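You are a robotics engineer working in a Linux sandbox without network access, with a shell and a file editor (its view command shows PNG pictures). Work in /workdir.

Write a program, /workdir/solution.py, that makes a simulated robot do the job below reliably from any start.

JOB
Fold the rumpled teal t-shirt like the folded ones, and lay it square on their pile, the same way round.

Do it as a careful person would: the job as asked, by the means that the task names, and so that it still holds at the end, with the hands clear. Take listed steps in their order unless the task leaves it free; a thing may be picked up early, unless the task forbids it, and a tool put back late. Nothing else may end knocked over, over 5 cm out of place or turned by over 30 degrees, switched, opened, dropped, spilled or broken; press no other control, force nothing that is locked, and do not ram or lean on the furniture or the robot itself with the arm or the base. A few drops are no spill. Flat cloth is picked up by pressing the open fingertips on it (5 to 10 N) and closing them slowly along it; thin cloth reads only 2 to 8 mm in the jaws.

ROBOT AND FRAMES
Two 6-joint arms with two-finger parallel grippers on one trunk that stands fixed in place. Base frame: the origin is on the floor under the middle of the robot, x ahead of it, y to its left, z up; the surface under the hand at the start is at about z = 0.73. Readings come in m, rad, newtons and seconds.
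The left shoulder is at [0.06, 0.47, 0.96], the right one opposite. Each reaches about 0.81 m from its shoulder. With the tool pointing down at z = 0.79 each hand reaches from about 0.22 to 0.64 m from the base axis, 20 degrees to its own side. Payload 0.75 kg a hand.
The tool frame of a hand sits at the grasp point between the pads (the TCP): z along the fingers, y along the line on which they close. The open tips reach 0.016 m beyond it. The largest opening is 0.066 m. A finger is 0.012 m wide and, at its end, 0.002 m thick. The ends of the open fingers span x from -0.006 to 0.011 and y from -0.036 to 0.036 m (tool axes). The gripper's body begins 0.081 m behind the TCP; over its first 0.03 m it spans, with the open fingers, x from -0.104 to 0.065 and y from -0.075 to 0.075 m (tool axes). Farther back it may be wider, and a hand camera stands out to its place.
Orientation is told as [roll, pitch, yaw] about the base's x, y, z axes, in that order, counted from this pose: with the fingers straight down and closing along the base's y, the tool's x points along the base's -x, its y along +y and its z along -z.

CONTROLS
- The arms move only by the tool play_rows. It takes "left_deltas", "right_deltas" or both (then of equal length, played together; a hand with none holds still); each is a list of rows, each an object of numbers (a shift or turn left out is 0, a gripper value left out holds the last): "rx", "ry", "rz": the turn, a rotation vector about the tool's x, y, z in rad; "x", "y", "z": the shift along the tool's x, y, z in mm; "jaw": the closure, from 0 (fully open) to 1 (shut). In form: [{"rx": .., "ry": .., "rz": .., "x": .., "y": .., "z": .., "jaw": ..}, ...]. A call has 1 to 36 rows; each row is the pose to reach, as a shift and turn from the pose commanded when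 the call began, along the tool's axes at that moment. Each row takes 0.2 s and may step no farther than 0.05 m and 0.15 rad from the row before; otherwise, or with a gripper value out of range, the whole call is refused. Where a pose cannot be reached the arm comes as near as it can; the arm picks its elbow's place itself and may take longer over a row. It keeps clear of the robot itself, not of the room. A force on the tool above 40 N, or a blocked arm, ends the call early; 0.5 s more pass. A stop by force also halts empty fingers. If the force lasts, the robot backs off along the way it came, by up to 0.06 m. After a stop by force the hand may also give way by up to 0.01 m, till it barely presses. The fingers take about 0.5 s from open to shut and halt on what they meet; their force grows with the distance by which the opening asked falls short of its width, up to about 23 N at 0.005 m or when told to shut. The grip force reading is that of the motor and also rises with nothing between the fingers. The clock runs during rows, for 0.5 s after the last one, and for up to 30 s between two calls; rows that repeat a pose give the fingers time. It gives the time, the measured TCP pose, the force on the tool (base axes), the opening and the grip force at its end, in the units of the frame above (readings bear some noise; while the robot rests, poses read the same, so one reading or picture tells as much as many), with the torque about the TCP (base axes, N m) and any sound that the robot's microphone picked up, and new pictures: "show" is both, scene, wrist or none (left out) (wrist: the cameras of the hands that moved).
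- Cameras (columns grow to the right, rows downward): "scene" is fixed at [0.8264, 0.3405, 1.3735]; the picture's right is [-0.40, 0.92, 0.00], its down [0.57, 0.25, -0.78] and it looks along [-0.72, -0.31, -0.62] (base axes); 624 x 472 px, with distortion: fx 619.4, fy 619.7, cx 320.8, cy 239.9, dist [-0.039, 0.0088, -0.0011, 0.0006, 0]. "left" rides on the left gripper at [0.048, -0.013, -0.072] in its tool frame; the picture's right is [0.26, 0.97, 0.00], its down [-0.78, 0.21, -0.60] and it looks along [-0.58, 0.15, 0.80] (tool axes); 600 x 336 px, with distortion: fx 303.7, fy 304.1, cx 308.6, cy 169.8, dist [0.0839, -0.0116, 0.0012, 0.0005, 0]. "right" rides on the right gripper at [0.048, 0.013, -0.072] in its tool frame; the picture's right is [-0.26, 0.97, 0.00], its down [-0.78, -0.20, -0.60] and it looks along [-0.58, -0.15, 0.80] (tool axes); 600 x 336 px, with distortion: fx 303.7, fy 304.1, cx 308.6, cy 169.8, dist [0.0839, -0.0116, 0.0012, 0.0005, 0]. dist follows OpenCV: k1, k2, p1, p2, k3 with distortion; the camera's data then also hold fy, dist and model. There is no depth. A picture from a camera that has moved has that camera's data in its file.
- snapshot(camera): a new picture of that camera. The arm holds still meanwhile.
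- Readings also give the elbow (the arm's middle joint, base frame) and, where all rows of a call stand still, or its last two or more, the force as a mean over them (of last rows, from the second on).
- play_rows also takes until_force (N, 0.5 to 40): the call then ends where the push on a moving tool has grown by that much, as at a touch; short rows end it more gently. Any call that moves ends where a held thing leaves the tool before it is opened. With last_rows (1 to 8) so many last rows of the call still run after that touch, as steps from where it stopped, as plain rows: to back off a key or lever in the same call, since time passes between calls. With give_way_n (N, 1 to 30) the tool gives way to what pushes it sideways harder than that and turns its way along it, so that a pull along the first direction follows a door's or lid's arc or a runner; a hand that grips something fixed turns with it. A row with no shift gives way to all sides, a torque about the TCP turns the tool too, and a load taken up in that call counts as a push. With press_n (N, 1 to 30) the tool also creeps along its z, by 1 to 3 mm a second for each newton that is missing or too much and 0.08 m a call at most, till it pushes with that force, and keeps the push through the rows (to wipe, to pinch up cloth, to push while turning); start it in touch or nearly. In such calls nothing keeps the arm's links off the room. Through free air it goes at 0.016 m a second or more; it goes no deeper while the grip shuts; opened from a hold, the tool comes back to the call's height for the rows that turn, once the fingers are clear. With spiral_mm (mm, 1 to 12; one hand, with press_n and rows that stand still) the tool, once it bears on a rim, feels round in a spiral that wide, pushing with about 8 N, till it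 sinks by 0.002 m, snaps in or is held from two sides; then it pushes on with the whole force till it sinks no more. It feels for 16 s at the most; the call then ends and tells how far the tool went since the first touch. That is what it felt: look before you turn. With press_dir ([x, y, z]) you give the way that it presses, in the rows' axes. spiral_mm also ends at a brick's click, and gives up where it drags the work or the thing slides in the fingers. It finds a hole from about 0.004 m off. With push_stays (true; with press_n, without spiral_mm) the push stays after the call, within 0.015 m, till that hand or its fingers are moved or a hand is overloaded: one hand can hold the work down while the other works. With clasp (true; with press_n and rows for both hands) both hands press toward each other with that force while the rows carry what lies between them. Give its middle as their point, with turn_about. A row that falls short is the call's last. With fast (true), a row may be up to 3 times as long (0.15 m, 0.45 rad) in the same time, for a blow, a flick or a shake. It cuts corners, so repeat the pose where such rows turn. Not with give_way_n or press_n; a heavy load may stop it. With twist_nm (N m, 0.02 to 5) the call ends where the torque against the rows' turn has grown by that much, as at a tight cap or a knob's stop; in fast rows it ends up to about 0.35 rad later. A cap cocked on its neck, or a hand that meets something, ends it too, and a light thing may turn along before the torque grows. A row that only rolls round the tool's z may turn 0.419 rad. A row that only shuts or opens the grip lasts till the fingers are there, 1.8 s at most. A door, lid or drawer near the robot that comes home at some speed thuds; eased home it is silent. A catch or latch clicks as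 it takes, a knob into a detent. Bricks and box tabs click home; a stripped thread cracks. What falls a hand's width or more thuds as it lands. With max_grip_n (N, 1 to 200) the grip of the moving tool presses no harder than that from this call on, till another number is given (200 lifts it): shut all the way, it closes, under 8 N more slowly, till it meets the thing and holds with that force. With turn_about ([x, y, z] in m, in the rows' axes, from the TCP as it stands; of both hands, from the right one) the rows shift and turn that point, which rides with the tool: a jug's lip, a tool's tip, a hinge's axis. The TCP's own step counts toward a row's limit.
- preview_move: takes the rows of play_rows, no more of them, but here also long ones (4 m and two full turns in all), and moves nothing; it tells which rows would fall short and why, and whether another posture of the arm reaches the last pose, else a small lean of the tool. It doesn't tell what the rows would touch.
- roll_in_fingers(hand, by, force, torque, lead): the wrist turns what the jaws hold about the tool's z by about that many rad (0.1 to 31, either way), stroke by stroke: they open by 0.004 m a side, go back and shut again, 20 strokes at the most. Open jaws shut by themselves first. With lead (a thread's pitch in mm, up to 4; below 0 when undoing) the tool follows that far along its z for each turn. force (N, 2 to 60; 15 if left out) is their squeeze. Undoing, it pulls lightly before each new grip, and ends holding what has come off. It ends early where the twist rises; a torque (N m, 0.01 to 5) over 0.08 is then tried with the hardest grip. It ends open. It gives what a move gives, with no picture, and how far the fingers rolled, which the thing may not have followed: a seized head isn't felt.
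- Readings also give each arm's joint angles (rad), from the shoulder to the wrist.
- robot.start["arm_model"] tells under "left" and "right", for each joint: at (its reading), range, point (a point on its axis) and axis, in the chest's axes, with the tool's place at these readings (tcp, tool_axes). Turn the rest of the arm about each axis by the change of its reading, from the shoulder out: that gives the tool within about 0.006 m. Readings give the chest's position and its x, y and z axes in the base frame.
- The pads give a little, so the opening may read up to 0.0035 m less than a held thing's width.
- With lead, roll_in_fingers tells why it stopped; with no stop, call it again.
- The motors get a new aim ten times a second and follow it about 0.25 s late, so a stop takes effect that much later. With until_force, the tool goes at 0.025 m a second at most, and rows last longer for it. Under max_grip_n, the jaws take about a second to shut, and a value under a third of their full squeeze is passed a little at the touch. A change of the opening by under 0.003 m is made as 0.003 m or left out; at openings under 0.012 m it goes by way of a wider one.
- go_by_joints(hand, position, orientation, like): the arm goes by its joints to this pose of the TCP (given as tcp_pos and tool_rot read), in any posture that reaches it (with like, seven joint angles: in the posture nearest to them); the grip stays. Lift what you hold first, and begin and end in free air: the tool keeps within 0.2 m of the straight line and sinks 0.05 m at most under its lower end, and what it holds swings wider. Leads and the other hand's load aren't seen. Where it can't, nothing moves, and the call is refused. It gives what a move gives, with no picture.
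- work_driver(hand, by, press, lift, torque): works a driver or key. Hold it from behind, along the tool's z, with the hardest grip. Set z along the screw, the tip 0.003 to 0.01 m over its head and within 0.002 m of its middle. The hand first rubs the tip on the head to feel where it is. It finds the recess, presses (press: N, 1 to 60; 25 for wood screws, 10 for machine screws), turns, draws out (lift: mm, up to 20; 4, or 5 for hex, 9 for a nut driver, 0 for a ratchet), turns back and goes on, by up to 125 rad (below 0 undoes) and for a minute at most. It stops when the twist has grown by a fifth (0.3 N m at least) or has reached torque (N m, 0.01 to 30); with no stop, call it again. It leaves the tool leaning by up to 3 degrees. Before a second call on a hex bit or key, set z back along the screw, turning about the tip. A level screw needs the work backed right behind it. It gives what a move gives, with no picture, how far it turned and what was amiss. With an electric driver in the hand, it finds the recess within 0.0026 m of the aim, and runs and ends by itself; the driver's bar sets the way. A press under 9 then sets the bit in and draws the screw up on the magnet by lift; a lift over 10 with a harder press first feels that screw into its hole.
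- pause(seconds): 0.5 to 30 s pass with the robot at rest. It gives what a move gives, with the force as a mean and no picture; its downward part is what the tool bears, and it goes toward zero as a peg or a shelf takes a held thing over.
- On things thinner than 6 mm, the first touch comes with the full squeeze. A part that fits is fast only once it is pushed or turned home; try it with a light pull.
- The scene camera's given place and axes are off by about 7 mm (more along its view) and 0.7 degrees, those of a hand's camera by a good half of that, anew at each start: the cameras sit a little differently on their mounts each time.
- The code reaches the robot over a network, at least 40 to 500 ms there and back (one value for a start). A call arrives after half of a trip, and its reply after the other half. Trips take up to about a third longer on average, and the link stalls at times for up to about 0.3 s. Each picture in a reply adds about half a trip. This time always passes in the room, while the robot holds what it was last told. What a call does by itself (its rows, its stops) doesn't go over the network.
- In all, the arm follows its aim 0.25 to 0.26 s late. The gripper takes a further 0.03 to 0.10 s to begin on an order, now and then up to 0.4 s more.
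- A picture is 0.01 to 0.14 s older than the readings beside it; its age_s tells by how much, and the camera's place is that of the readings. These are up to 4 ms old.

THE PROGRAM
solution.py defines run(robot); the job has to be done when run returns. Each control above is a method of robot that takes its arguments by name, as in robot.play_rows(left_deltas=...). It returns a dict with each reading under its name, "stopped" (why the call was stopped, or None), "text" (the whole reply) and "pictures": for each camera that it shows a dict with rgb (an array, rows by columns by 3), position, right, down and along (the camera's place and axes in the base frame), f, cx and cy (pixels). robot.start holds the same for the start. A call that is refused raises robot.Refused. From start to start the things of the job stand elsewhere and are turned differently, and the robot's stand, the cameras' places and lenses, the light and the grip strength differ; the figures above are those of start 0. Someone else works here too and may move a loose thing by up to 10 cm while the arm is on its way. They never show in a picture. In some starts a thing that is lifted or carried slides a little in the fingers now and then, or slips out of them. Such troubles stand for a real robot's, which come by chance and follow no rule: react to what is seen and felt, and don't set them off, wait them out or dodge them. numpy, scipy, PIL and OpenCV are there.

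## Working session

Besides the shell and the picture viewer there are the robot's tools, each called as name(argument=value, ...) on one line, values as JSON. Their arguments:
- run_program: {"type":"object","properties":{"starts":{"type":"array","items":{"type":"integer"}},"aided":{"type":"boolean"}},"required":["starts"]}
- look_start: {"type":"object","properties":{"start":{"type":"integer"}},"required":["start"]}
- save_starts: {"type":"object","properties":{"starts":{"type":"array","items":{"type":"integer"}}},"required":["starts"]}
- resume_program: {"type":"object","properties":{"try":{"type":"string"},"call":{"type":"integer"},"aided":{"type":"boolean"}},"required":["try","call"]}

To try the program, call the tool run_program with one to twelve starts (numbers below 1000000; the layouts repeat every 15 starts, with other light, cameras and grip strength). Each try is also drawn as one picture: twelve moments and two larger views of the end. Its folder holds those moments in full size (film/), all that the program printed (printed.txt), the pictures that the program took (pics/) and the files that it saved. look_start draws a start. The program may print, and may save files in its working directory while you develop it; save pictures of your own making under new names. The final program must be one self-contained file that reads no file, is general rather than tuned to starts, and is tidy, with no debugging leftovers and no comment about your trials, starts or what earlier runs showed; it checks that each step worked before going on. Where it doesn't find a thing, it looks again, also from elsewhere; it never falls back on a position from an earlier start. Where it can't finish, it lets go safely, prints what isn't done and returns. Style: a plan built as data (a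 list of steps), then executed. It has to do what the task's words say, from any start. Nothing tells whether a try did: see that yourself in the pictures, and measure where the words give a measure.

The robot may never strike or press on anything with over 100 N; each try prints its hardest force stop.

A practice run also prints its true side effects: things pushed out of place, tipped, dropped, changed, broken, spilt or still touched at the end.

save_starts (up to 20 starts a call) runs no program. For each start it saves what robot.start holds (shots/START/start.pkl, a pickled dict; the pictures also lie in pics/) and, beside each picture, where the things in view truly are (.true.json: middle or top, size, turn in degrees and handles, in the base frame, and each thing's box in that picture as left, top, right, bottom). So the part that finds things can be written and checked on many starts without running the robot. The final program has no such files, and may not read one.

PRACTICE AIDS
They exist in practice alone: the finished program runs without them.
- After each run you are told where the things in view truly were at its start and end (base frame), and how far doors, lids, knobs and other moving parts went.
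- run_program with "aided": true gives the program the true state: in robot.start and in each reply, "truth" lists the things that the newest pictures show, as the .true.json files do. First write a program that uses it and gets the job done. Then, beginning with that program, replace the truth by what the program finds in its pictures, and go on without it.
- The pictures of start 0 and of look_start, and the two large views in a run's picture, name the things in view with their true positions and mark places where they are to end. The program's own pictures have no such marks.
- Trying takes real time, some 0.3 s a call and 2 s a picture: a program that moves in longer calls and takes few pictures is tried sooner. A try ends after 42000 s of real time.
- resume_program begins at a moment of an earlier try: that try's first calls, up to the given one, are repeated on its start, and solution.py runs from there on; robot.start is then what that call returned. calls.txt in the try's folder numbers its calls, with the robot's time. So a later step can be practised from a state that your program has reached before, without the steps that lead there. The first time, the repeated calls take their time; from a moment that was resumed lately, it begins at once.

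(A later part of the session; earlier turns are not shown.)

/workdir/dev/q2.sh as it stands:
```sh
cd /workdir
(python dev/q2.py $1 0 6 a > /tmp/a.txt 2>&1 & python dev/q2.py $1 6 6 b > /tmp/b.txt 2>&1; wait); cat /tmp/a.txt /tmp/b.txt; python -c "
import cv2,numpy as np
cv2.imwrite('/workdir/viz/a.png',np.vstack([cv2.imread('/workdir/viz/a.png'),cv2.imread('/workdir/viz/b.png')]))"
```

run_program(starts=[303,304,305,306,307,308,309,310,311,312,314,315])

```text
start 303: the program ran to its end; ended at 521 s after 146 calls; force stops 0; side effects: none; picture: runs/050_start303/film.png
truly, at the start (base frame, m): small teal t-shirt middle [0.379, 0.023, 0.762], its own corners (two of the hem, then the upper outer ends) [[0.301, 0.007, 0.731], [0.371, 0.025, 0.731], [0.442, -0.068, 0.731], [0.313, 0.091, 0.731]], the middle of its top edge [0.465, 0.012, 0.735], 21% lying open; folded orange t-shirt middle [0.409, -0.518, 0.769], turned -89.0 degrees; folded yellow t-shirt middle [0.419, -0.514, 0.748], turned -91.0 degrees; linen board middle [0.414, -0.513, 0.734], turned -90.0 degrees
truly, at the end (base frame, m): small teal t-shirt middle [0.415, -0.526, 0.793], its own corners (two of the hem, then the upper outer ends) [[0.482, -0.497, 0.791], [0.477, -0.566, 0.786], [0.426, -0.505, 0.784], [0.451, -0.47, 0.785]], the middle of its top edge [0.534, -0.528, 0.781], 31% lying open
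shake it out until its hem shows
lay it flat and face up
fold it in half
draw the pile within reach of both hands
lay it on the pile with one side folded under
fold the other side under
pat it flat
slide the pile back to its place
Done: the shirt lies folded on the pile.

start 304: the program ran to its end; ended at 1009 s after 267 calls; force stops 1, the hardest at 40 N; side effects: none; picture: runs/050_start304/film.png
truly, at the start (base frame, m): small teal t-shirt middle [0.448, -0.013, 0.762], its own corners (two of the hem, then the upper outer ends) [[0.386, -0.063, 0.731], [0.441, -0.014, 0.731], [0.546, -0.064, 0.731], [0.359, 0.017, 0.731]], the middle of its top edge [0.529, 0.017, 0.735], 21% lying open
truly, at the end (base frame, m): small teal t-shirt middle [0.803, -0.365, 0.791], its own corners (two of the hem, then the upper outer ends) [[0.832, -0.296, 0.785], [0.884, -0.327, 0.781], [0.799, -0.347, 0.785], [0.79, -0.32, 0.78]], the middle of its top edge [0.872, -0.273, 0.781], 30% lying open
truly, parts that move: coffee mill drawer slides from 0 (shut) to 70 (open) mm: -0 at the start, -0 to -0 on the way, -0 at the end; pepper mill crank turns from 0 (shut) to 360 (open) degrees: 0 at the start, 0 to 0 on the way, 0 at the end
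shake it out until its hem shows
lay it flat and face up
fold it in half
draw the pile within reach of both hands
lay it on the pile with one side folded under
  setback: stopped in row 15 (right hand): the force on the tool passed its limit at 40 N (the readings are from after the stop) (hand on the other arm); the commanded pose is now the measured one
lay it on the pile with one side folded under
  setback: the hands cannot do that from here
draw the pile within reach of both hands
lay it on the pile with one side folded under
fold the other side under
lay it on the pile with one side folded under
fold the other side under
pat it flat
slide the pile back to its place
Done: the shirt lies folded on the pile.

start 305: the program ran to its end; ended at 537 s after 151 calls; force stops 0; side effects: none; picture: runs/050_start305/film.png
truly, at the start (base frame, m): small teal t-shirt middle [0.391, 0.019, 0.762], its own corners (two of the hem, then the upper outer ends) [[0.316, -0.006, 0.731], [0.384, 0.02, 0.731], [0.465, -0.064, 0.731], [0.319, 0.079, 0.731]], the middle of its top edge [0.478, 0.018, 0.735], 21% lying open; folded orange t-shirt middle [0.378, -0.513, 0.769], turned -88.0 degrees; folded yellow t-shirt middle [0.388, -0.508, 0.748], turned -91.0 degrees; linen board middle [0.383, -0.508, 0.734], turned -89.0 degrees
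truly, at the end (base frame, m): small teal t-shirt middle [0.386, -0.526, 0.794], its own corners (two of the hem, then the upper outer ends) [[0.384, -0.459, 0.781], [0.465, -0.544, 0.793], [0.409, -0.491, 0.78], [0.389, -0.477, 0.792]], the middle of its top edge [0.502, -0.498, 0.79], 30% lying open
truly, parts that move: coffee mill drawer slides from 0 (shut) to 70 (open) mm: -0 at the start, -0 to -0 on the way, -0 at the end; coffee mill crank turns from 0 (shut) to 360 (open) degrees: -0 at the start, -0 to -0 on the way, -0 at the end
shake it out until its hem shows
lay it flat and face up
fold it in half
draw the pile within reach of both hands
lay it on the pile with one side folded under
fold the other side under
pat it flat
slide the pile back to its place
Done: the shirt lies folded on the pile.

start 306: the program ran to its end; ended at 545 s after 153 calls; force stops 0; side effects: none; picture: runs/050_start306/film.png
truly, at the start (base frame, m): small teal t-shirt middle [0.402, 0.015, 0.762], its own corners (two of the hem, then the upper outer ends) [[0.325, 0.035, 0.731], [0.396, 0.02, 0.731], [0.419, -0.094, 0.731], [0.373, 0.105, 0.731]], the middle of its top edge [0.475, -0.032, 0.735], 21% lying open
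truly, at the end (base frame, m): small teal t-shirt middle [0.39, -0.515, 0.791], its own corners (two of the hem, then the upper outer ends) [[0.495, -0.46, 0.788], [0.476, -0.536, 0.781], [0.385, -0.488, 0.781], [0.428, -0.495, 0.78]], the middle of its top edge [0.5, -0.516, 0.782], 30% lying open
truly, parts that move: coffee mill drawer slides from 0 (shut) to 70 (open) mm: -0 at the start, -0 to -0 on the way, -0 at the end
shake it out until its hem shows
lay it flat and face up
fold it in half
draw the pile within reach of both hands
lay it on the pile with one side folded under
fold the other side under
pat it flat
slide the pile back to its place
Done: the shirt lies folded on the pile.

start 307: the program ran to its end; ended at 704 s after 193 calls; force stops 0; side effects: none; picture: runs/050_start307/film.png
truly, at the start (base frame, m): small teal t-shirt middle [0.47, -0.016, 0.762], its own corners (two of the hem, then the upper outer ends) [[0.445, -0.091, 0.731], [0.464, -0.021, 0.731], [0.58, -0.005, 0.731], [0.378, -0.039, 0.731]], the middle of its top edge [0.521, 0.054, 0.735], 21% lying open
truly, at the end (base frame, m): small teal t-shirt middle [0.781, -0.385, 0.794], its own corners (two of the hem, then the upper outer ends) [[0.839, -0.298, 0.781], [0.828, -0.391, 0.781], [0.843, -0.415, 0.781], [0.827, -0.377, 0.79]], the middle of its top edge [0.861, -0.312, 0.781], 28% lying open
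truly, parts that move: coffee mill drawer slides from 0 (shut) to 70 (open) mm: -0 at the start, -0 to -0 on the way, -0 at the end; pepper mill crank turns from 0 (shut) to 360 (open) degrees: 0 at the start, 0 to 0 on the way, 0 at the end
shake it out until its hem shows
lay it flat and face up
lay it flat and face up
fold it in half
draw the pile within reach of both hands
lay it on the pile with one side folded under
fold the other side under
pat it flat
slide the pile back to its place
Done: the shirt lies folded on the pile.

start 308: the program ran to its end; ended at 569 s after 156 calls; force stops 0; side effects: none; picture: runs/050_start308/film.png
truly, at the start (base frame, m): small teal t-shirt middle [0.351, 0.192, 0.762], its own corners (two of the hem, then the upper outer ends) [[0.275, 0.168, 0.731], [0.343, 0.194, 0.731], [0.423, 0.108, 0.731], [0.279, 0.253, 0.731]], the middle of its top edge [0.437, 0.19, 0.735], 21% lying open; folded orange t-shirt middle [0.37, -0.31, 0.769], turned -89.0 degrees; folded yellow t-shirt middle [0.38, -0.306, 0.748], turned -91.0 degrees; linen board middle [0.375, -0.305, 0.734], turned -90.0 degrees
truly, at the end (base frame, m): small teal t-shirt middle [0.382, -0.315, 0.793], its own corners (two of the hem, then the upper outer ends) [[0.452, -0.289, 0.787], [0.474, -0.342, 0.781], [0.413, -0.283, 0.785], [0.405, -0.27, 0.78]], the middle of its top edge [0.495, -0.316, 0.779], 29% lying open; folded orange t-shirt middle [0.381, -0.319, 0.769], turned -88.0 degrees
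truly, parts that move: coffee mill drawer slides from 0 (shut) to 70 (open) mm: -0 at the start, -0 to -0 on the way, -0 at the end
shake it out until its hem shows
lay it flat and face up
fold it in half
draw the pile within reach of both hands
lay it on the pile with one side folded under
fold the other side under
pat it flat
slide the pile back to its place
Done: the shirt lies folded on the pile.

start 309: the program ran to its end; ended at 896 s after 260 calls; force stops 0; side effects: kid tee on the floor; picture: runs/050_start309/film.png
truly, at the start (base frame, m): small teal t-shirt middle [0.415, 0.014, 0.762], its own corners (two of the hem, then the upper outer ends) [[0.336, 0.024, 0.731], [0.409, 0.018, 0.731], [0.445, -0.093, 0.731], [0.375, 0.1, 0.731]], the middle of its top edge [0.493, -0.024, 0.735], 21% lying open; folded orange t-shirt middle [0.374, -0.509, 0.769], turned -94.0 degrees; folded yellow t-shirt middle [0.384, -0.51, 0.748], turned -96.0 degrees; linen board middle [0.38, -0.505, 0.734], turned -95.0 degrees
truly, at the end (base frame, m): small teal t-shirt middle [0.313, 0.252, 0.024], its own corners (two of the hem, then the upper outer ends) [[0.272, 0.19, 0.013], [0.253, 0.202, 0.002], [0.492, 0.21, 0.01], [0.35, 0.319, 0.002]], the middle of its top edge [0.335, 0.221, 0.043], 21% lying open
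truly, parts that move: coffee mill drawer slides from 0 (shut) to 70 (open) mm: -0 at the start, -0 to -0 on the way, -0 at the end
shake it out until its hem shows
lay it flat and face up
fold it in half
draw the pile within reach of both hands
lay it on the pile with one side folded under
fold the other side under
lay it on the pile with one side folded under
  setback: a pinch came up empty
lay it on the pile with one side folded under
  setback: a pinch came up empty
fold the other side under
  setback: the hands cannot do that from here
lay it on the pile with one side folded under
  setback: a pinch came up empty
lay it on the pile with one side folded under
  setback: a pinch came up empty
bring the shirt within reach of both hands
bring the shirt within reach of both hands
shake it out until its hem shows
  setback: the shirt slipped out
  setback: the shirt cannot be found on the table
  setback: the shirt cannot be found on the table
  setback: the shirt cannot be found on the table
Not done: shake it out until its hem shows; lay it flat and face up; fold it in half; draw the pile within reach of both hands; lay it on the pile with one side folded under; fold the other side under; pat it flat; slide the pile back to its place

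start 310: the program ran to its end; ended at 1021 s after 282 calls; force stops 1, the hardest at 41 N; side effects: none; picture: runs/050_start310/film.png
truly, at the start (base frame, m): small teal t-shirt middle [0.431, 0.09, 0.762], its own corners (two of the hem, then the upper outer ends) [[0.356, 0.118, 0.731], [0.426, 0.096, 0.731], [0.436, -0.02, 0.731], [0.412, 0.183, 0.731]], the middle of its top edge [0.498, 0.036, 0.735], 21% lying open
truly, at the end (base frame, m): small teal t-shirt middle [0.494, -0.422, 0.793], its own corners (two of the hem, then the upper outer ends) [[0.482, -0.349, 0.781], [0.579, -0.426, 0.781], [0.531, -0.386, 0.781], [0.52, -0.377, 0.787]], the middle of its top edge [0.611, -0.406, 0.781], 30% lying open
shake it out until its hem shows
lay it flat and face up
fold it in half
draw the pile within reach of both hands
lay it on the pile with one side folded under
  setback: stopped in row 4 (left hand): the held thing left the tool; the commanded pose is now the measured one
bring the shirt within reach of both hands
shake it out until its hem shows
lay it flat and face up
fold it in half
draw the pile within reach of both hands
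lay it on the pile with one side folded under
fold the other side under
pat it flat
slide the pile back to its place
Done: the shirt lies folded on the pile.

start 311: the program ran to its end; ended at 620 s after 160 calls; force stops 0; side effects: none; picture: runs/050_start311/film.png
truly, at the start (base frame, m): small teal t-shirt middle [0.495, 0.141, 0.762], its own corners (two of the hem, then the upper outer ends) [[0.424, 0.105, 0.731], [0.487, 0.142, 0.731], [0.58, 0.07, 0.731], [0.414, 0.19, 0.731]], the middle of its top edge [0.581, 0.153, 0.735], 21% lying open; folded orange t-shirt middle [0.442, -0.314, 0.769], turned -91.0 degrees; folded yellow t-shirt middle [0.452, -0.313, 0.748], turned -94.0 degrees; linen board middle [0.448, -0.31, 0.734], turned -92.0 degrees
truly, at the end (base frame, m): small teal t-shirt middle [0.442, -0.324, 0.792], its own corners (two of the hem, then the upper outer ends) [[0.526, -0.284, 0.781], [0.506, -0.357, 0.794], [0.441, -0.297, 0.784], [0.496, -0.303, 0.78]], the middle of its top edge [0.557, -0.335, 0.78], 31% lying open
bring the shirt within reach of both hands
shake it out until its hem shows
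lay it flat and face up
fold it in half
draw the pile within reach of both hands
lay it on the pile with one side folded under
fold the other side under
pat it flat
slide the pile back to its place
Done: the shirt lies folded on the pile.

start 312: the program ran to its end; ended at 596 s after 170 calls; force stops 0; side effects: none; picture: runs/050_start312/film.png
truly, at the start (base frame, m): small teal t-shirt middle [0.343, -0.004, 0.762], its own corners (two of the hem, then the upper outer ends) [[0.264, 0.002, 0.731], [0.337, 0.0, 0.731], [0.379, -0.109, 0.731], [0.299, 0.079, 0.731]], the middle of its top edge [0.423, -0.038, 0.735], 20% lying open; folded orange t-shirt middle [0.378, -0.515, 0.769], turned -90.0 degrees; folded yellow t-shirt middle [0.388, -0.512, 0.748], turned -93.0 degrees; linen board middle [0.383, -0.51, 0.734], turned -92.0 degrees
truly, at the end (base frame, m): small teal t-shirt middle [0.347, -0.526, 0.794], its own corners (two of the hem, then the upper outer ends) [[0.344, -0.451, 0.783], [0.407, -0.569, 0.793], [0.344, -0.519, 0.792], [0.404, -0.506, 0.781]], the middle of its top edge [0.469, -0.528, 0.781], 31% lying open
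shake it out until its hem shows
lay it flat and face up
fold it in half
draw the pile within reach of both hands
lay it on the pile with one side folded under
fold the other side under
pat it flat
slide the pile back to its place
Done: the shirt lies folded on the pile.

start 314: the program ran to its end; ended at 587 s after 160 calls; force stops 0; side effects: none; picture: runs/050_start314/film.png
truly, at the start (base frame, m): small teal t-shirt middle [0.448, -0.113, 0.762], its own corners (two of the hem, then the upper outer ends) [[0.377, -0.147, 0.731], [0.441, -0.113, 0.731], [0.531, -0.186, 0.731], [0.368, -0.063, 0.731]], the middle of its top edge [0.534, -0.102, 0.735], 21% lying open; folded orange t-shirt middle [0.423, -0.559, 0.769], turned -90.0 degrees
truly, at the end (base frame, m): small teal t-shirt middle [0.432, -0.568, 0.791], its own corners (two of the hem, then the upper outer ends) [[0.528, -0.526, 0.781], [0.504, -0.579, 0.786], [0.437, -0.534, 0.786], [0.463, -0.564, 0.787]], the middle of its top edge [0.546, -0.583, 0.781], 30% lying open
shake it out until its hem shows
lay it flat and face up
fold it in half
draw the pile within reach of both hands
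lay it on the pile with one side folded under
fold the other side under
pat it flat
slide the pile back to its place
Done: the shirt lies folded on the pile.

start 315: the program ran to its end; ended at 598 s after 160 calls; force stops 0; side effects: none; picture: runs/050_start315/film.png
truly, at the start (base frame, m): small teal t-shirt middle [0.417, 0.136, 0.762], its own corners (two of the hem, then the upper outer ends) [[0.346, 0.1, 0.731], [0.409, 0.137, 0.731], [0.502, 0.066, 0.731], [0.335, 0.184, 0.731]], the middle of its top edge [0.503, 0.15, 0.735], 20% lying open; pepper mill middle [0.523, 0.679, 0.96], turned 45.0 degrees
truly, at the end (base frame, m): small teal t-shirt middle [0.784, -0.236, 0.792], its own corners (two of the hem, then the upper outer ends) [[0.823, -0.148, 0.787], [0.855, -0.219, 0.789], [0.802, -0.219, 0.783], [0.793, -0.194, 0.781]], the middle of its top edge [0.857, -0.156, 0.784], 29% lying open
truly, parts that move: coffee mill drawer slides from 0 (shut) to 70 (open) mm: -0 at the start, -0 to -0 on the way, -0 at the end
shake it out until its hem shows
lay it flat and face up
fold it in half
draw the pile within reach of both hands
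lay it on the pile with one side folded under
fold the other side under
pat it flat
slide the pile back to its place
Done: the shirt lies folded on the pile.
```

```bash
cd /workdir; cat runs/050_start309/printed.txt; cat runs/050_start309/calls.txt | cut -c1-170 | sed -n 95,262p; ls runs/050_start309/film
```

```text
shake it out until its hem shows
lay it flat and face up
fold it in half
draw the pile within reach of both hands
lay it on the pile with one side folded under
fold the other side under
lay it on the pile with one side folded under
  setback: a pinch came up empty
lay it on the pile with one side folded under
  setback: a pinch came up empty
fold the other side under
  setback: the hands cannot do that from here
lay it on the pile with one side folded under
  setback: a pinch came up empty
lay it on the pile with one side folded under
  setback: a pinch came up empty
bring the shirt within reach of both hands
bring the shirt within reach of both hands
shake it out until its hem shows
  setback: the shirt slipped out
  setback: the shirt cannot be found on the table
  setback: the shirt cannot be found on the table
  setback: the shirt cannot be found on the table
Not done: shake it out until its hem shows; lay it flat and face up; fold it in half; draw the pile within reach of both hands; lay it on the pile with one side folded under; fold the other side under; pat it flat; slide the pile back to its place
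95 347.5 s play_rows
96 348.9 s play_rows
97 355.5 s play_rows
98 358.1 s play_rows
99 359.9 s play_rows
100 361.9 s play_rows
101 365.6 s play_rows
102 368.2 s play_rows
103 371.3 s play_rows
104 375.1 s play_rows
105 382.0 s play_rows
106 383.4 s play_rows
107 390.1 s play_rows
108 392.3 s play_rows
109 394.5 s play_rows
110 396.5 s play_rows
111 401.4 s play_rows
112 403.6 s play_rows
113 406.8 s play_rows
114 410.6 s play_rows
115 417.3 s play_rows
116 418.7 s play_rows
117 421.5 s play_rows
118 424.8 s play_rows
119 427.6 s play_rows
120 429.7 s play_rows
121 434.6 s play_rows
122 436.8 s play_rows
123 440.1 s play_rows
124 443.8 s play_rows
125 446.8 s play_rows
126 449.9 s play_rows
127 457.1 s play_rows
128 463.6 s play_rows
129 465.0 s play_rows
130 467.4 s play_rows
131 469.5 s play_rows
132 471.8 s play_rows
133 473.9 s play_rows
134 478.8 s play_rows
135 481.2 s play_rows
136 484.3 s play_rows
137 488.1 s play_rows
138 492.3 s play_rows
139 497.1 s play_rows
140 498.7 s play_rows
141 501.5 s play_rows
142 503.6 s play_rows
143 506.0 s play_rows
144 508.0 s play_rows
145 512.7 s play_rows
146 515.1 s play_rows
147 518.3 s play_rows
148 522.1 s play_rows
149 529.5 s play_rows
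150 530.9 s play_rows
151 537.4 s play_rows
152 539.3 s play_rows
153 541.2 s play_rows
154 543.2 s play_rows
155 546.1 s play_rows
156 548.7 s play_rows
157 551.4 s play_rows
158 554.9 s play_rows
159 562.8 s play_rows
160 563.7 s play_rows
161 568.2 s play_rows
162 570.1 s play_rows
163 571.9 s play_rows
164 573.7 s play_rows
165 577.3 s play_rows
166 584.3 s play_rows
167 589.5 s play_rows
168 592.3 s play_rows
169 593.3 s play_rows
170 598.7 s play_rows
171 600.7 s play_rows
172 605.0 s play_rows
173 608.6 s play_rows
174 615.8 s play_rows
175 621.0 s play_rows
176 623.8 s play_rows
177 624.8 s play_rows
178 630.2 s play_rows
179 632.2 s play_rows
180 636.5 s play_rows
181 640.1 s play_rows
182 646.2 s play_rows
183 653.5 s play_rows
184 656.3 s play_rows
185 657.4 s play_rows
186 662.8 s play_rows
187 664.8 s play_rows
188 667.3 s play_rows
189 670.2 s play_rows
190 676.4 s play_rows
191 680.6 s play_rows
192 683.5 s play_rows
193 684.5 s play_rows
194 690.1 s play_rows
195 692.1 s play_rows
196 694.4 s play_rows
197 698.0 s play_rows
198 704.7 s play_rows
199 710.9 s play_rows
200 713.7 s play_rows
201 714.7 s play_rows
202 718.1 s play_rows
203 720.2 s play_rows
204 725.7 s play_rows
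205 728.2 s play_rows
206 733.0 s play_rows
207 737.4 s play_rows
208 739.4 s play_rows
209 741.1 s play_rows
210 746.4 s play_rows
211 748.0 s play_rows
212 754.8 s play_rows
213 758.5 s play_rows
214 759.5 s play_rows
215 763.5 s play_rows
216 766.3 s play_rows
217 768.4 s play_rows
218 771.6 s play_rows
219 773.5 s play_rows
220 775.3 s play_rows
221 779.0 s play_rows
222 782.0 s play_rows
223 784.5 s play_rows
224 787.8 s play_rows
225 791.0 s play_rows
226 794.4 s play_rows
227 796.1 s play_rows
228 798.0 s play_rows
229 801.1 s play_rows
230 803.3 s play_rows
231 812.3 s play_rows
232 813.3 s play_rows
233 815.2 s play_rows
234 817.0 s play_rows
235 820.7 s play_rows
236 823.6 s play_rows
237 826.2 s play_rows
238 829.3 s play_rows
239 832.5 s play_rows
240 835.9 s play_rows
241 837.6 s play_rows
242 839.5 s play_rows
243 842.4 s play_rows
244 844.6 s play_rows
245 853.3 s play_rows
246 854.3 s play_rows
247 856.2 s play_rows
248 858.0 s play_rows
249 861.7 s play_rows
250 864.6 s play_rows
251 867.2 s play_rows
252 870.4 s play_rows
253 873.5 s play_rows
254 877.1 s play_rows
255 878.9 s play_rows
256 880.7 s play_rows
257 883.6 s play_rows
258 885.8 s play_rows
259 894.5 s play_rows
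260 895.8 s play_rows
00_0s.png
01_27s.png
02_74s.png
03_118s.png
04_172s.png
05_220s.png
06_278s.png
07_349s.png
08_440s.png
09_605s.png
10_755s.png
11_896s.png
```

View /workdir/runs/050_start309/film.png

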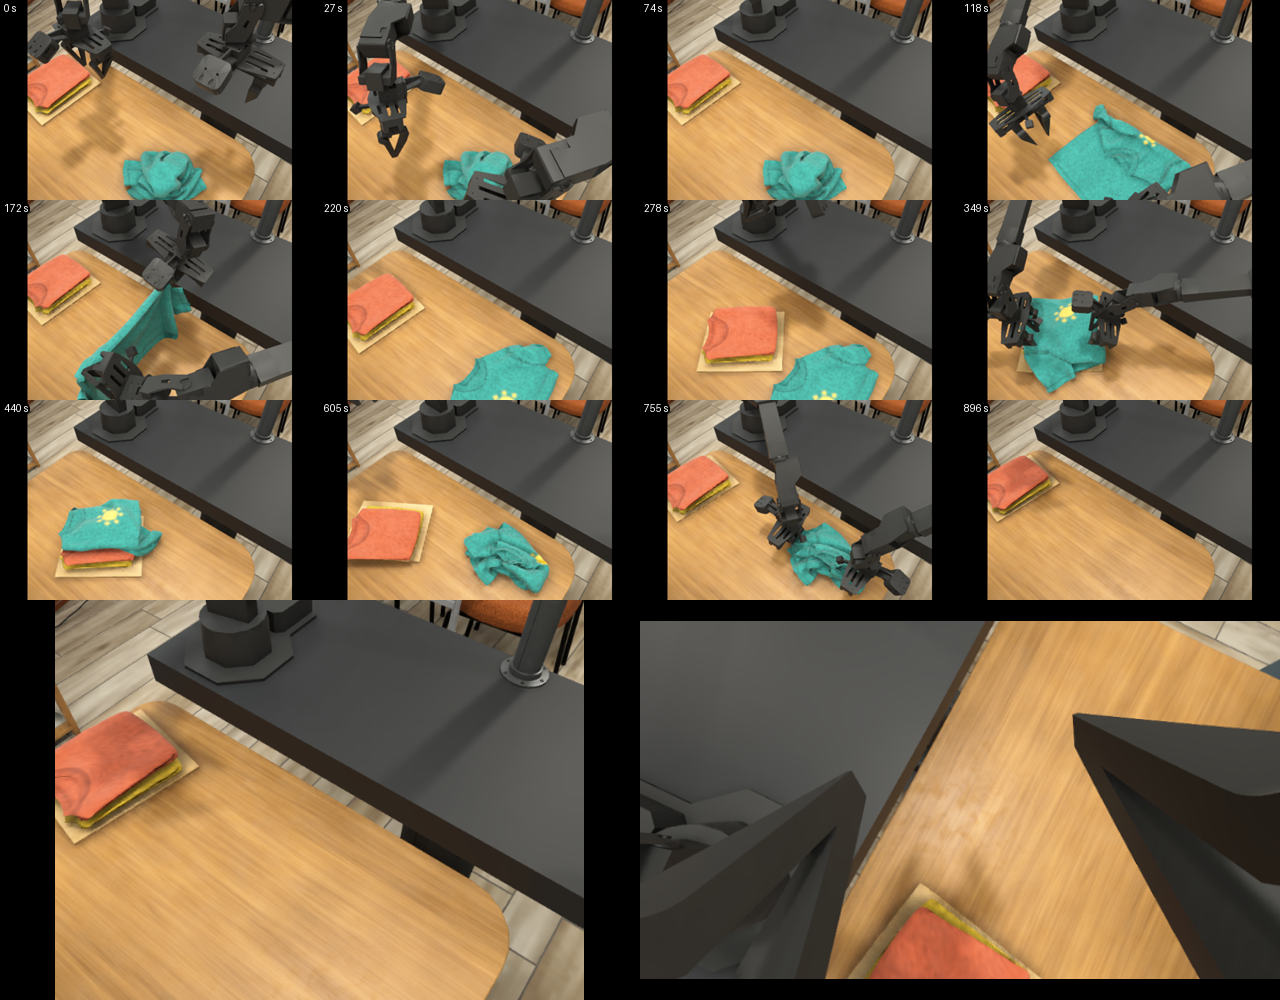

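```bash
cd /workdir; ls -ld --time-style=full-iso runs/050_*/film.png solution.py | cut -c30-; bash dev/q2.sh 050
```

```text
682 1970-01-01 00:00:00.000000000 +0000 runs/050_start303/film.png
060 1970-01-01 00:00:00.000000000 +0000 runs/050_start304/film.png
267 1970-01-01 00:00:00.000000000 +0000 runs/050_start305/film.png
211 1970-01-01 00:00:00.000000000 +0000 runs/050_start306/film.png
800 1970-01-01 00:00:00.000000000 +0000 runs/050_start307/film.png
883 1970-01-01 00:00:00.000000000 +0000 runs/050_start308/film.png
567 1970-01-01 00:00:00.000000000 +0000 runs/050_start309/film.png
084 1970-01-01 00:00:00.000000000 +0000 runs/050_start310/film.png
869 1970-01-01 00:00:00.000000000 +0000 runs/050_start311/film.png
011 1970-01-01 00:00:00.000000000 +0000 runs/050_start312/film.png
510 1970-01-01 00:00:00.000000000 +0000 runs/050_start314/film.png
597 1970-01-01 00:00:00.000000000 +0000 runs/050_start315/film.png
187 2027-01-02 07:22:38.958722023 +0000 solution.py
303 cal 26 hem 5 neck -7 R 10 L 13 | size 203x221 turn -4 out 2 | ctr (0.416-0.529j) board 10mm 3deg pile 21mm rel (11-2j)
304 cal 26 hem -3 neck -7 R 9 L 8 | size 199x208 turn -2 out 6 | ctr (0.804-0.363j) board 4mm 8deg pile 16mm rel (5-11j)
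305 cal 26 hem -1 neck -7 R 4 L 12 | size 197x216 turn -4 out 4 | ctr (0.4-0.52j) board 8mm 10deg pile 23mm rel (14-5j)
306 cal 26 hem -13 neck 5 R -5 L 21 | size 200x220 turn 1 out 3 | ctr (0.388-0.518j) board 10mm 2deg pile 16mm rel (4-5j)
307 cal 26 hem -8 neck -10 R -11 L 10 | size 185x208 turn -1 out 4 | ctr (0.777-0.383j) board 8mm 2deg pile 13mm rel (-0-4j)
308 cal 26 hem -8 neck 6 R -1 L 3 | size 189x223 turn 1 out 2 | ctr (0.386-0.317j) board 11mm -2deg pile 17mm rel (6-3j)
310 cal 26 hem 1 neck 8 R 12 L -3 | size 195x226 turn 4 out 4 | ctr (0.499-0.418j) board 16mm 5deg pile 25mm rel (9+1j)
311 cal 26 hem -2 neck 5 R 19 L 5 | size 203x226 turn -2 out 7 | ctr (0.444-0.329j) board 6mm 3deg pile 8mm rel (7-2j)
312 cal 26 hem 4 neck -2 R 10 L 0 | size 190x228 turn 3 out 3 | ctr (0.357-0.525j) board 18mm -7deg pile 14mm rel (6-3j)
314 cal 26 hem -4 neck -17 R 2 L 7 | size 195x206 turn -1 out 3 | ctr (0.429-0.57j) board 12mm -0deg pile 22mm rel (10-1j)
315 cal 26 hem -14 neck -5 R 12 L -2 | size 197x209 turn 0 out 2 | ctr (0.776-0.236j) board 8mm 6deg pile 7mm rel (4-8j)
```

View /workdir/viz/a.png

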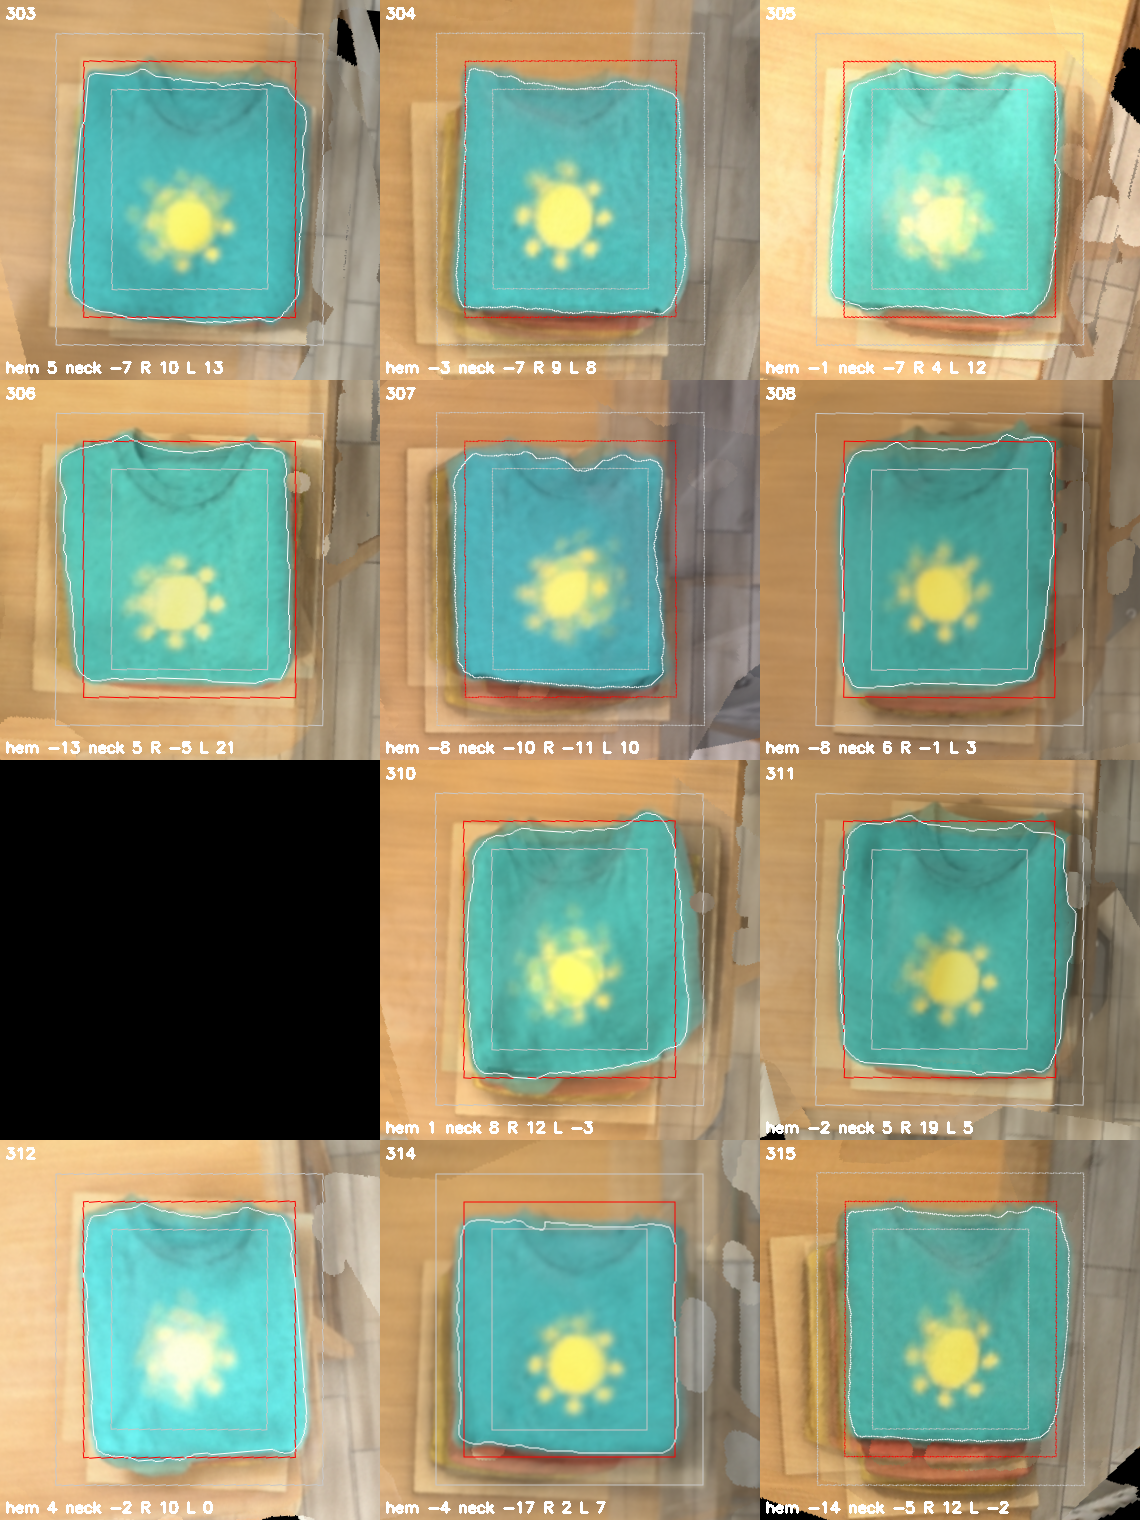

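```bash
cd /workdir; ls -ld --time-style=full-iso runs/050_* runs | cut -c25-; ls -lt --time-style=full-iso /tmp/bash_jobs.*/ | head -12; cat dev/q3.py; cat dev/q4.py
```

```text
nt 12288 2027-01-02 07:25:23.090728946 +0000 runs
nt  4096 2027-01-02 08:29:49.614892029 +0000 runs/050_start303
nt  4096 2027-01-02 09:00:05.726968630 +0000 runs/050_start304
nt  4096 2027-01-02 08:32:09.530897931 +0000 runs/050_start305
nt  4096 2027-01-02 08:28:46.422889364 +0000 runs/050_start306
nt  4096 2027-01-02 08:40:30.070919042 +0000 runs/050_start307
nt  4096 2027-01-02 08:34:07.746902917 +0000 runs/050_start308
nt  4096 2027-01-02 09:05:03.398981185 +0000 runs/050_start309
nt  4096 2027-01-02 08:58:20.742964202 +0000 runs/050_start310
nt  4096 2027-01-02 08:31:43.358896827 +0000 runs/050_start311
nt  4096 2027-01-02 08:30:09.818892881 +0000 runs/050_start312
nt  4096 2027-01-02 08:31:05.750895240 +0000 runs/050_start314
nt  4096 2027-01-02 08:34:37.610904176 +0000 runs/050_start315
total 4
drwx------ 2 agent agent 4096 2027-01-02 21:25:31.808020164 +0000 452cf5eee2b7
# single-hand pictures of plain runs from the halved shirt on, cropped round the teal: q3.py RUN,RUN count
exec(open('/workdir/dev/f0.py').read())
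T=[]
for r in [r for p in sys.argv[1].split(',') for r in runs(p)]:
    F=[f for f in sorted(glob.glob(r+'/pics/*.png'),key=lambda f:(int(os.path.basename(f).split('_')[0]),f)) if 'scene' not in f]
    num=[int(os.path.basename(f).split('_')[0]) for f in F]; row=[]
    for f,k in zip(F,num):
        if num.count(k)>1: continue
        im=cv2.imread(f); b,g,rr=np.moveaxis(blur(im,1)+4,-1,0); orange=(np.log(rr/g)>np.maximum(0.33,-1.3*np.log(b/g))).sum()
        c=outline_of(morph((np.log(rr/g)<-0.22)&(g>45)&(np.log(b/g)<0.1),cv2.MORPH_OPEN,2))
        if c is None or cv2.contourArea(c)<6000 or orange>5000: continue
        (x,y),rad=cv2.minEnclosingCircle(c); h=min(rad*1.2,190)
        M=np.array([[130/h,0,130-x*130/h],[0,130/h,130-y*130/h]]); t=cv2.warpAffine(im,M,(260,260),flags=cv2.INTER_CUBIC)
        cv2.putText(t,r.split('start')[1]+' '+str(k),(5,18),0,0.6,(255,255,255),2); row.append(t)
    row=row[:int(sys.argv[2])]; T+=row+[row[0]*0]*(-len(row)%6)
sheet(T,6)
# raw pictures of a plain run: q4.py RUN first count [step] [scale]
exec(open('/workdir/dev/f0.py').read())
r=runs(sys.argv[1])[0]; F=[f for f in sorted(glob.glob(r+'/pics/*.png'),key=lambda f:(int(os.path.basename(f).split('_')[0]),f)) if 'scene' not in f and int(os.path.basename(f).split('_')[0])>=int(sys.argv[2])]
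step=int(sys.argv[4]) if len(sys.argv)>4 else 1; s=float(sys.argv[5]) if len(sys.argv)>5 else 0.5; T=[]
for f in F[::step][:int(sys.argv[3])]:
    t=cv2.resize(cv2.imread(f),None,fx=s,fy=s,interpolation=cv2.INTER_AREA); cv2.putText(t,os.path.basename(f)[:-4],(5,16),0,0.5,(255,255,255),2); T.append(t)
sheet(T,int(1500/(600*s)))
```

```bash
cd /workdir; python dev/q3.py 050_start309 36; cp viz/a.png viz/c.png; python dev/q4.py 050_start309 175 30 2; ls runs/050_start309/pics | sed -n '1,400p' | grep png | awk -F_ '{printf "%s%s ", $1, substr($2,1,1)}'
```

```text
000l 000r 000s 001l 001r 002l 002r 004l 004r 005l 005r 006l 006r 008l 008r 009l 009r 010l 010r 012l 012r 013l 013r 015l 015r 016l 016r 017l 017r 022r 023r 025r 027l 027r 028l 028r 030l 030r 033l 033r 042l 042r 044l 044r 045l 045r 048l 048r 054l 054r 056l 056r 057l 057r 060l 060r 067l 067r 069l 069r 070l 070r 071r 073r 074r 081r 083r 084r 091r 093r 094r 101r 103r 104r 107l 107r 108l 108r 109l 109r 111l 111r 120r 121r 122r 125l 125r 132r 134r 135r 137l 137r 144r 145r 146r 149l 149r 155r 156r 158r 159r 160r 161r 164l 164r 170r 171r 172r 176l 176r 182r 184r 185r 187r 193r 194r 195r 196r 198r 199l 199r 200l 200r 201l 201r 203r 204r 205r 211r 213r 214r 220r 221r 223r 229r 230r 231r 238r 239r 240r 247r 248r 249r 250l 250r 251l 251r 252l 252r 254l 254r 262l 262r 263l 263r 264l 264r 265l 265r 266l 266r 267l 267r 268l 268r 269l 269r 270l 270r 271l 271r 273l 273r 274l 274r 275l 275r 277l 277r 278l 278r 279l 279r 280l 280r 281l 281r 282l 282r 283l 283r 284l 284r 285l 285r 286l 286r 287l 287r 289l 
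```

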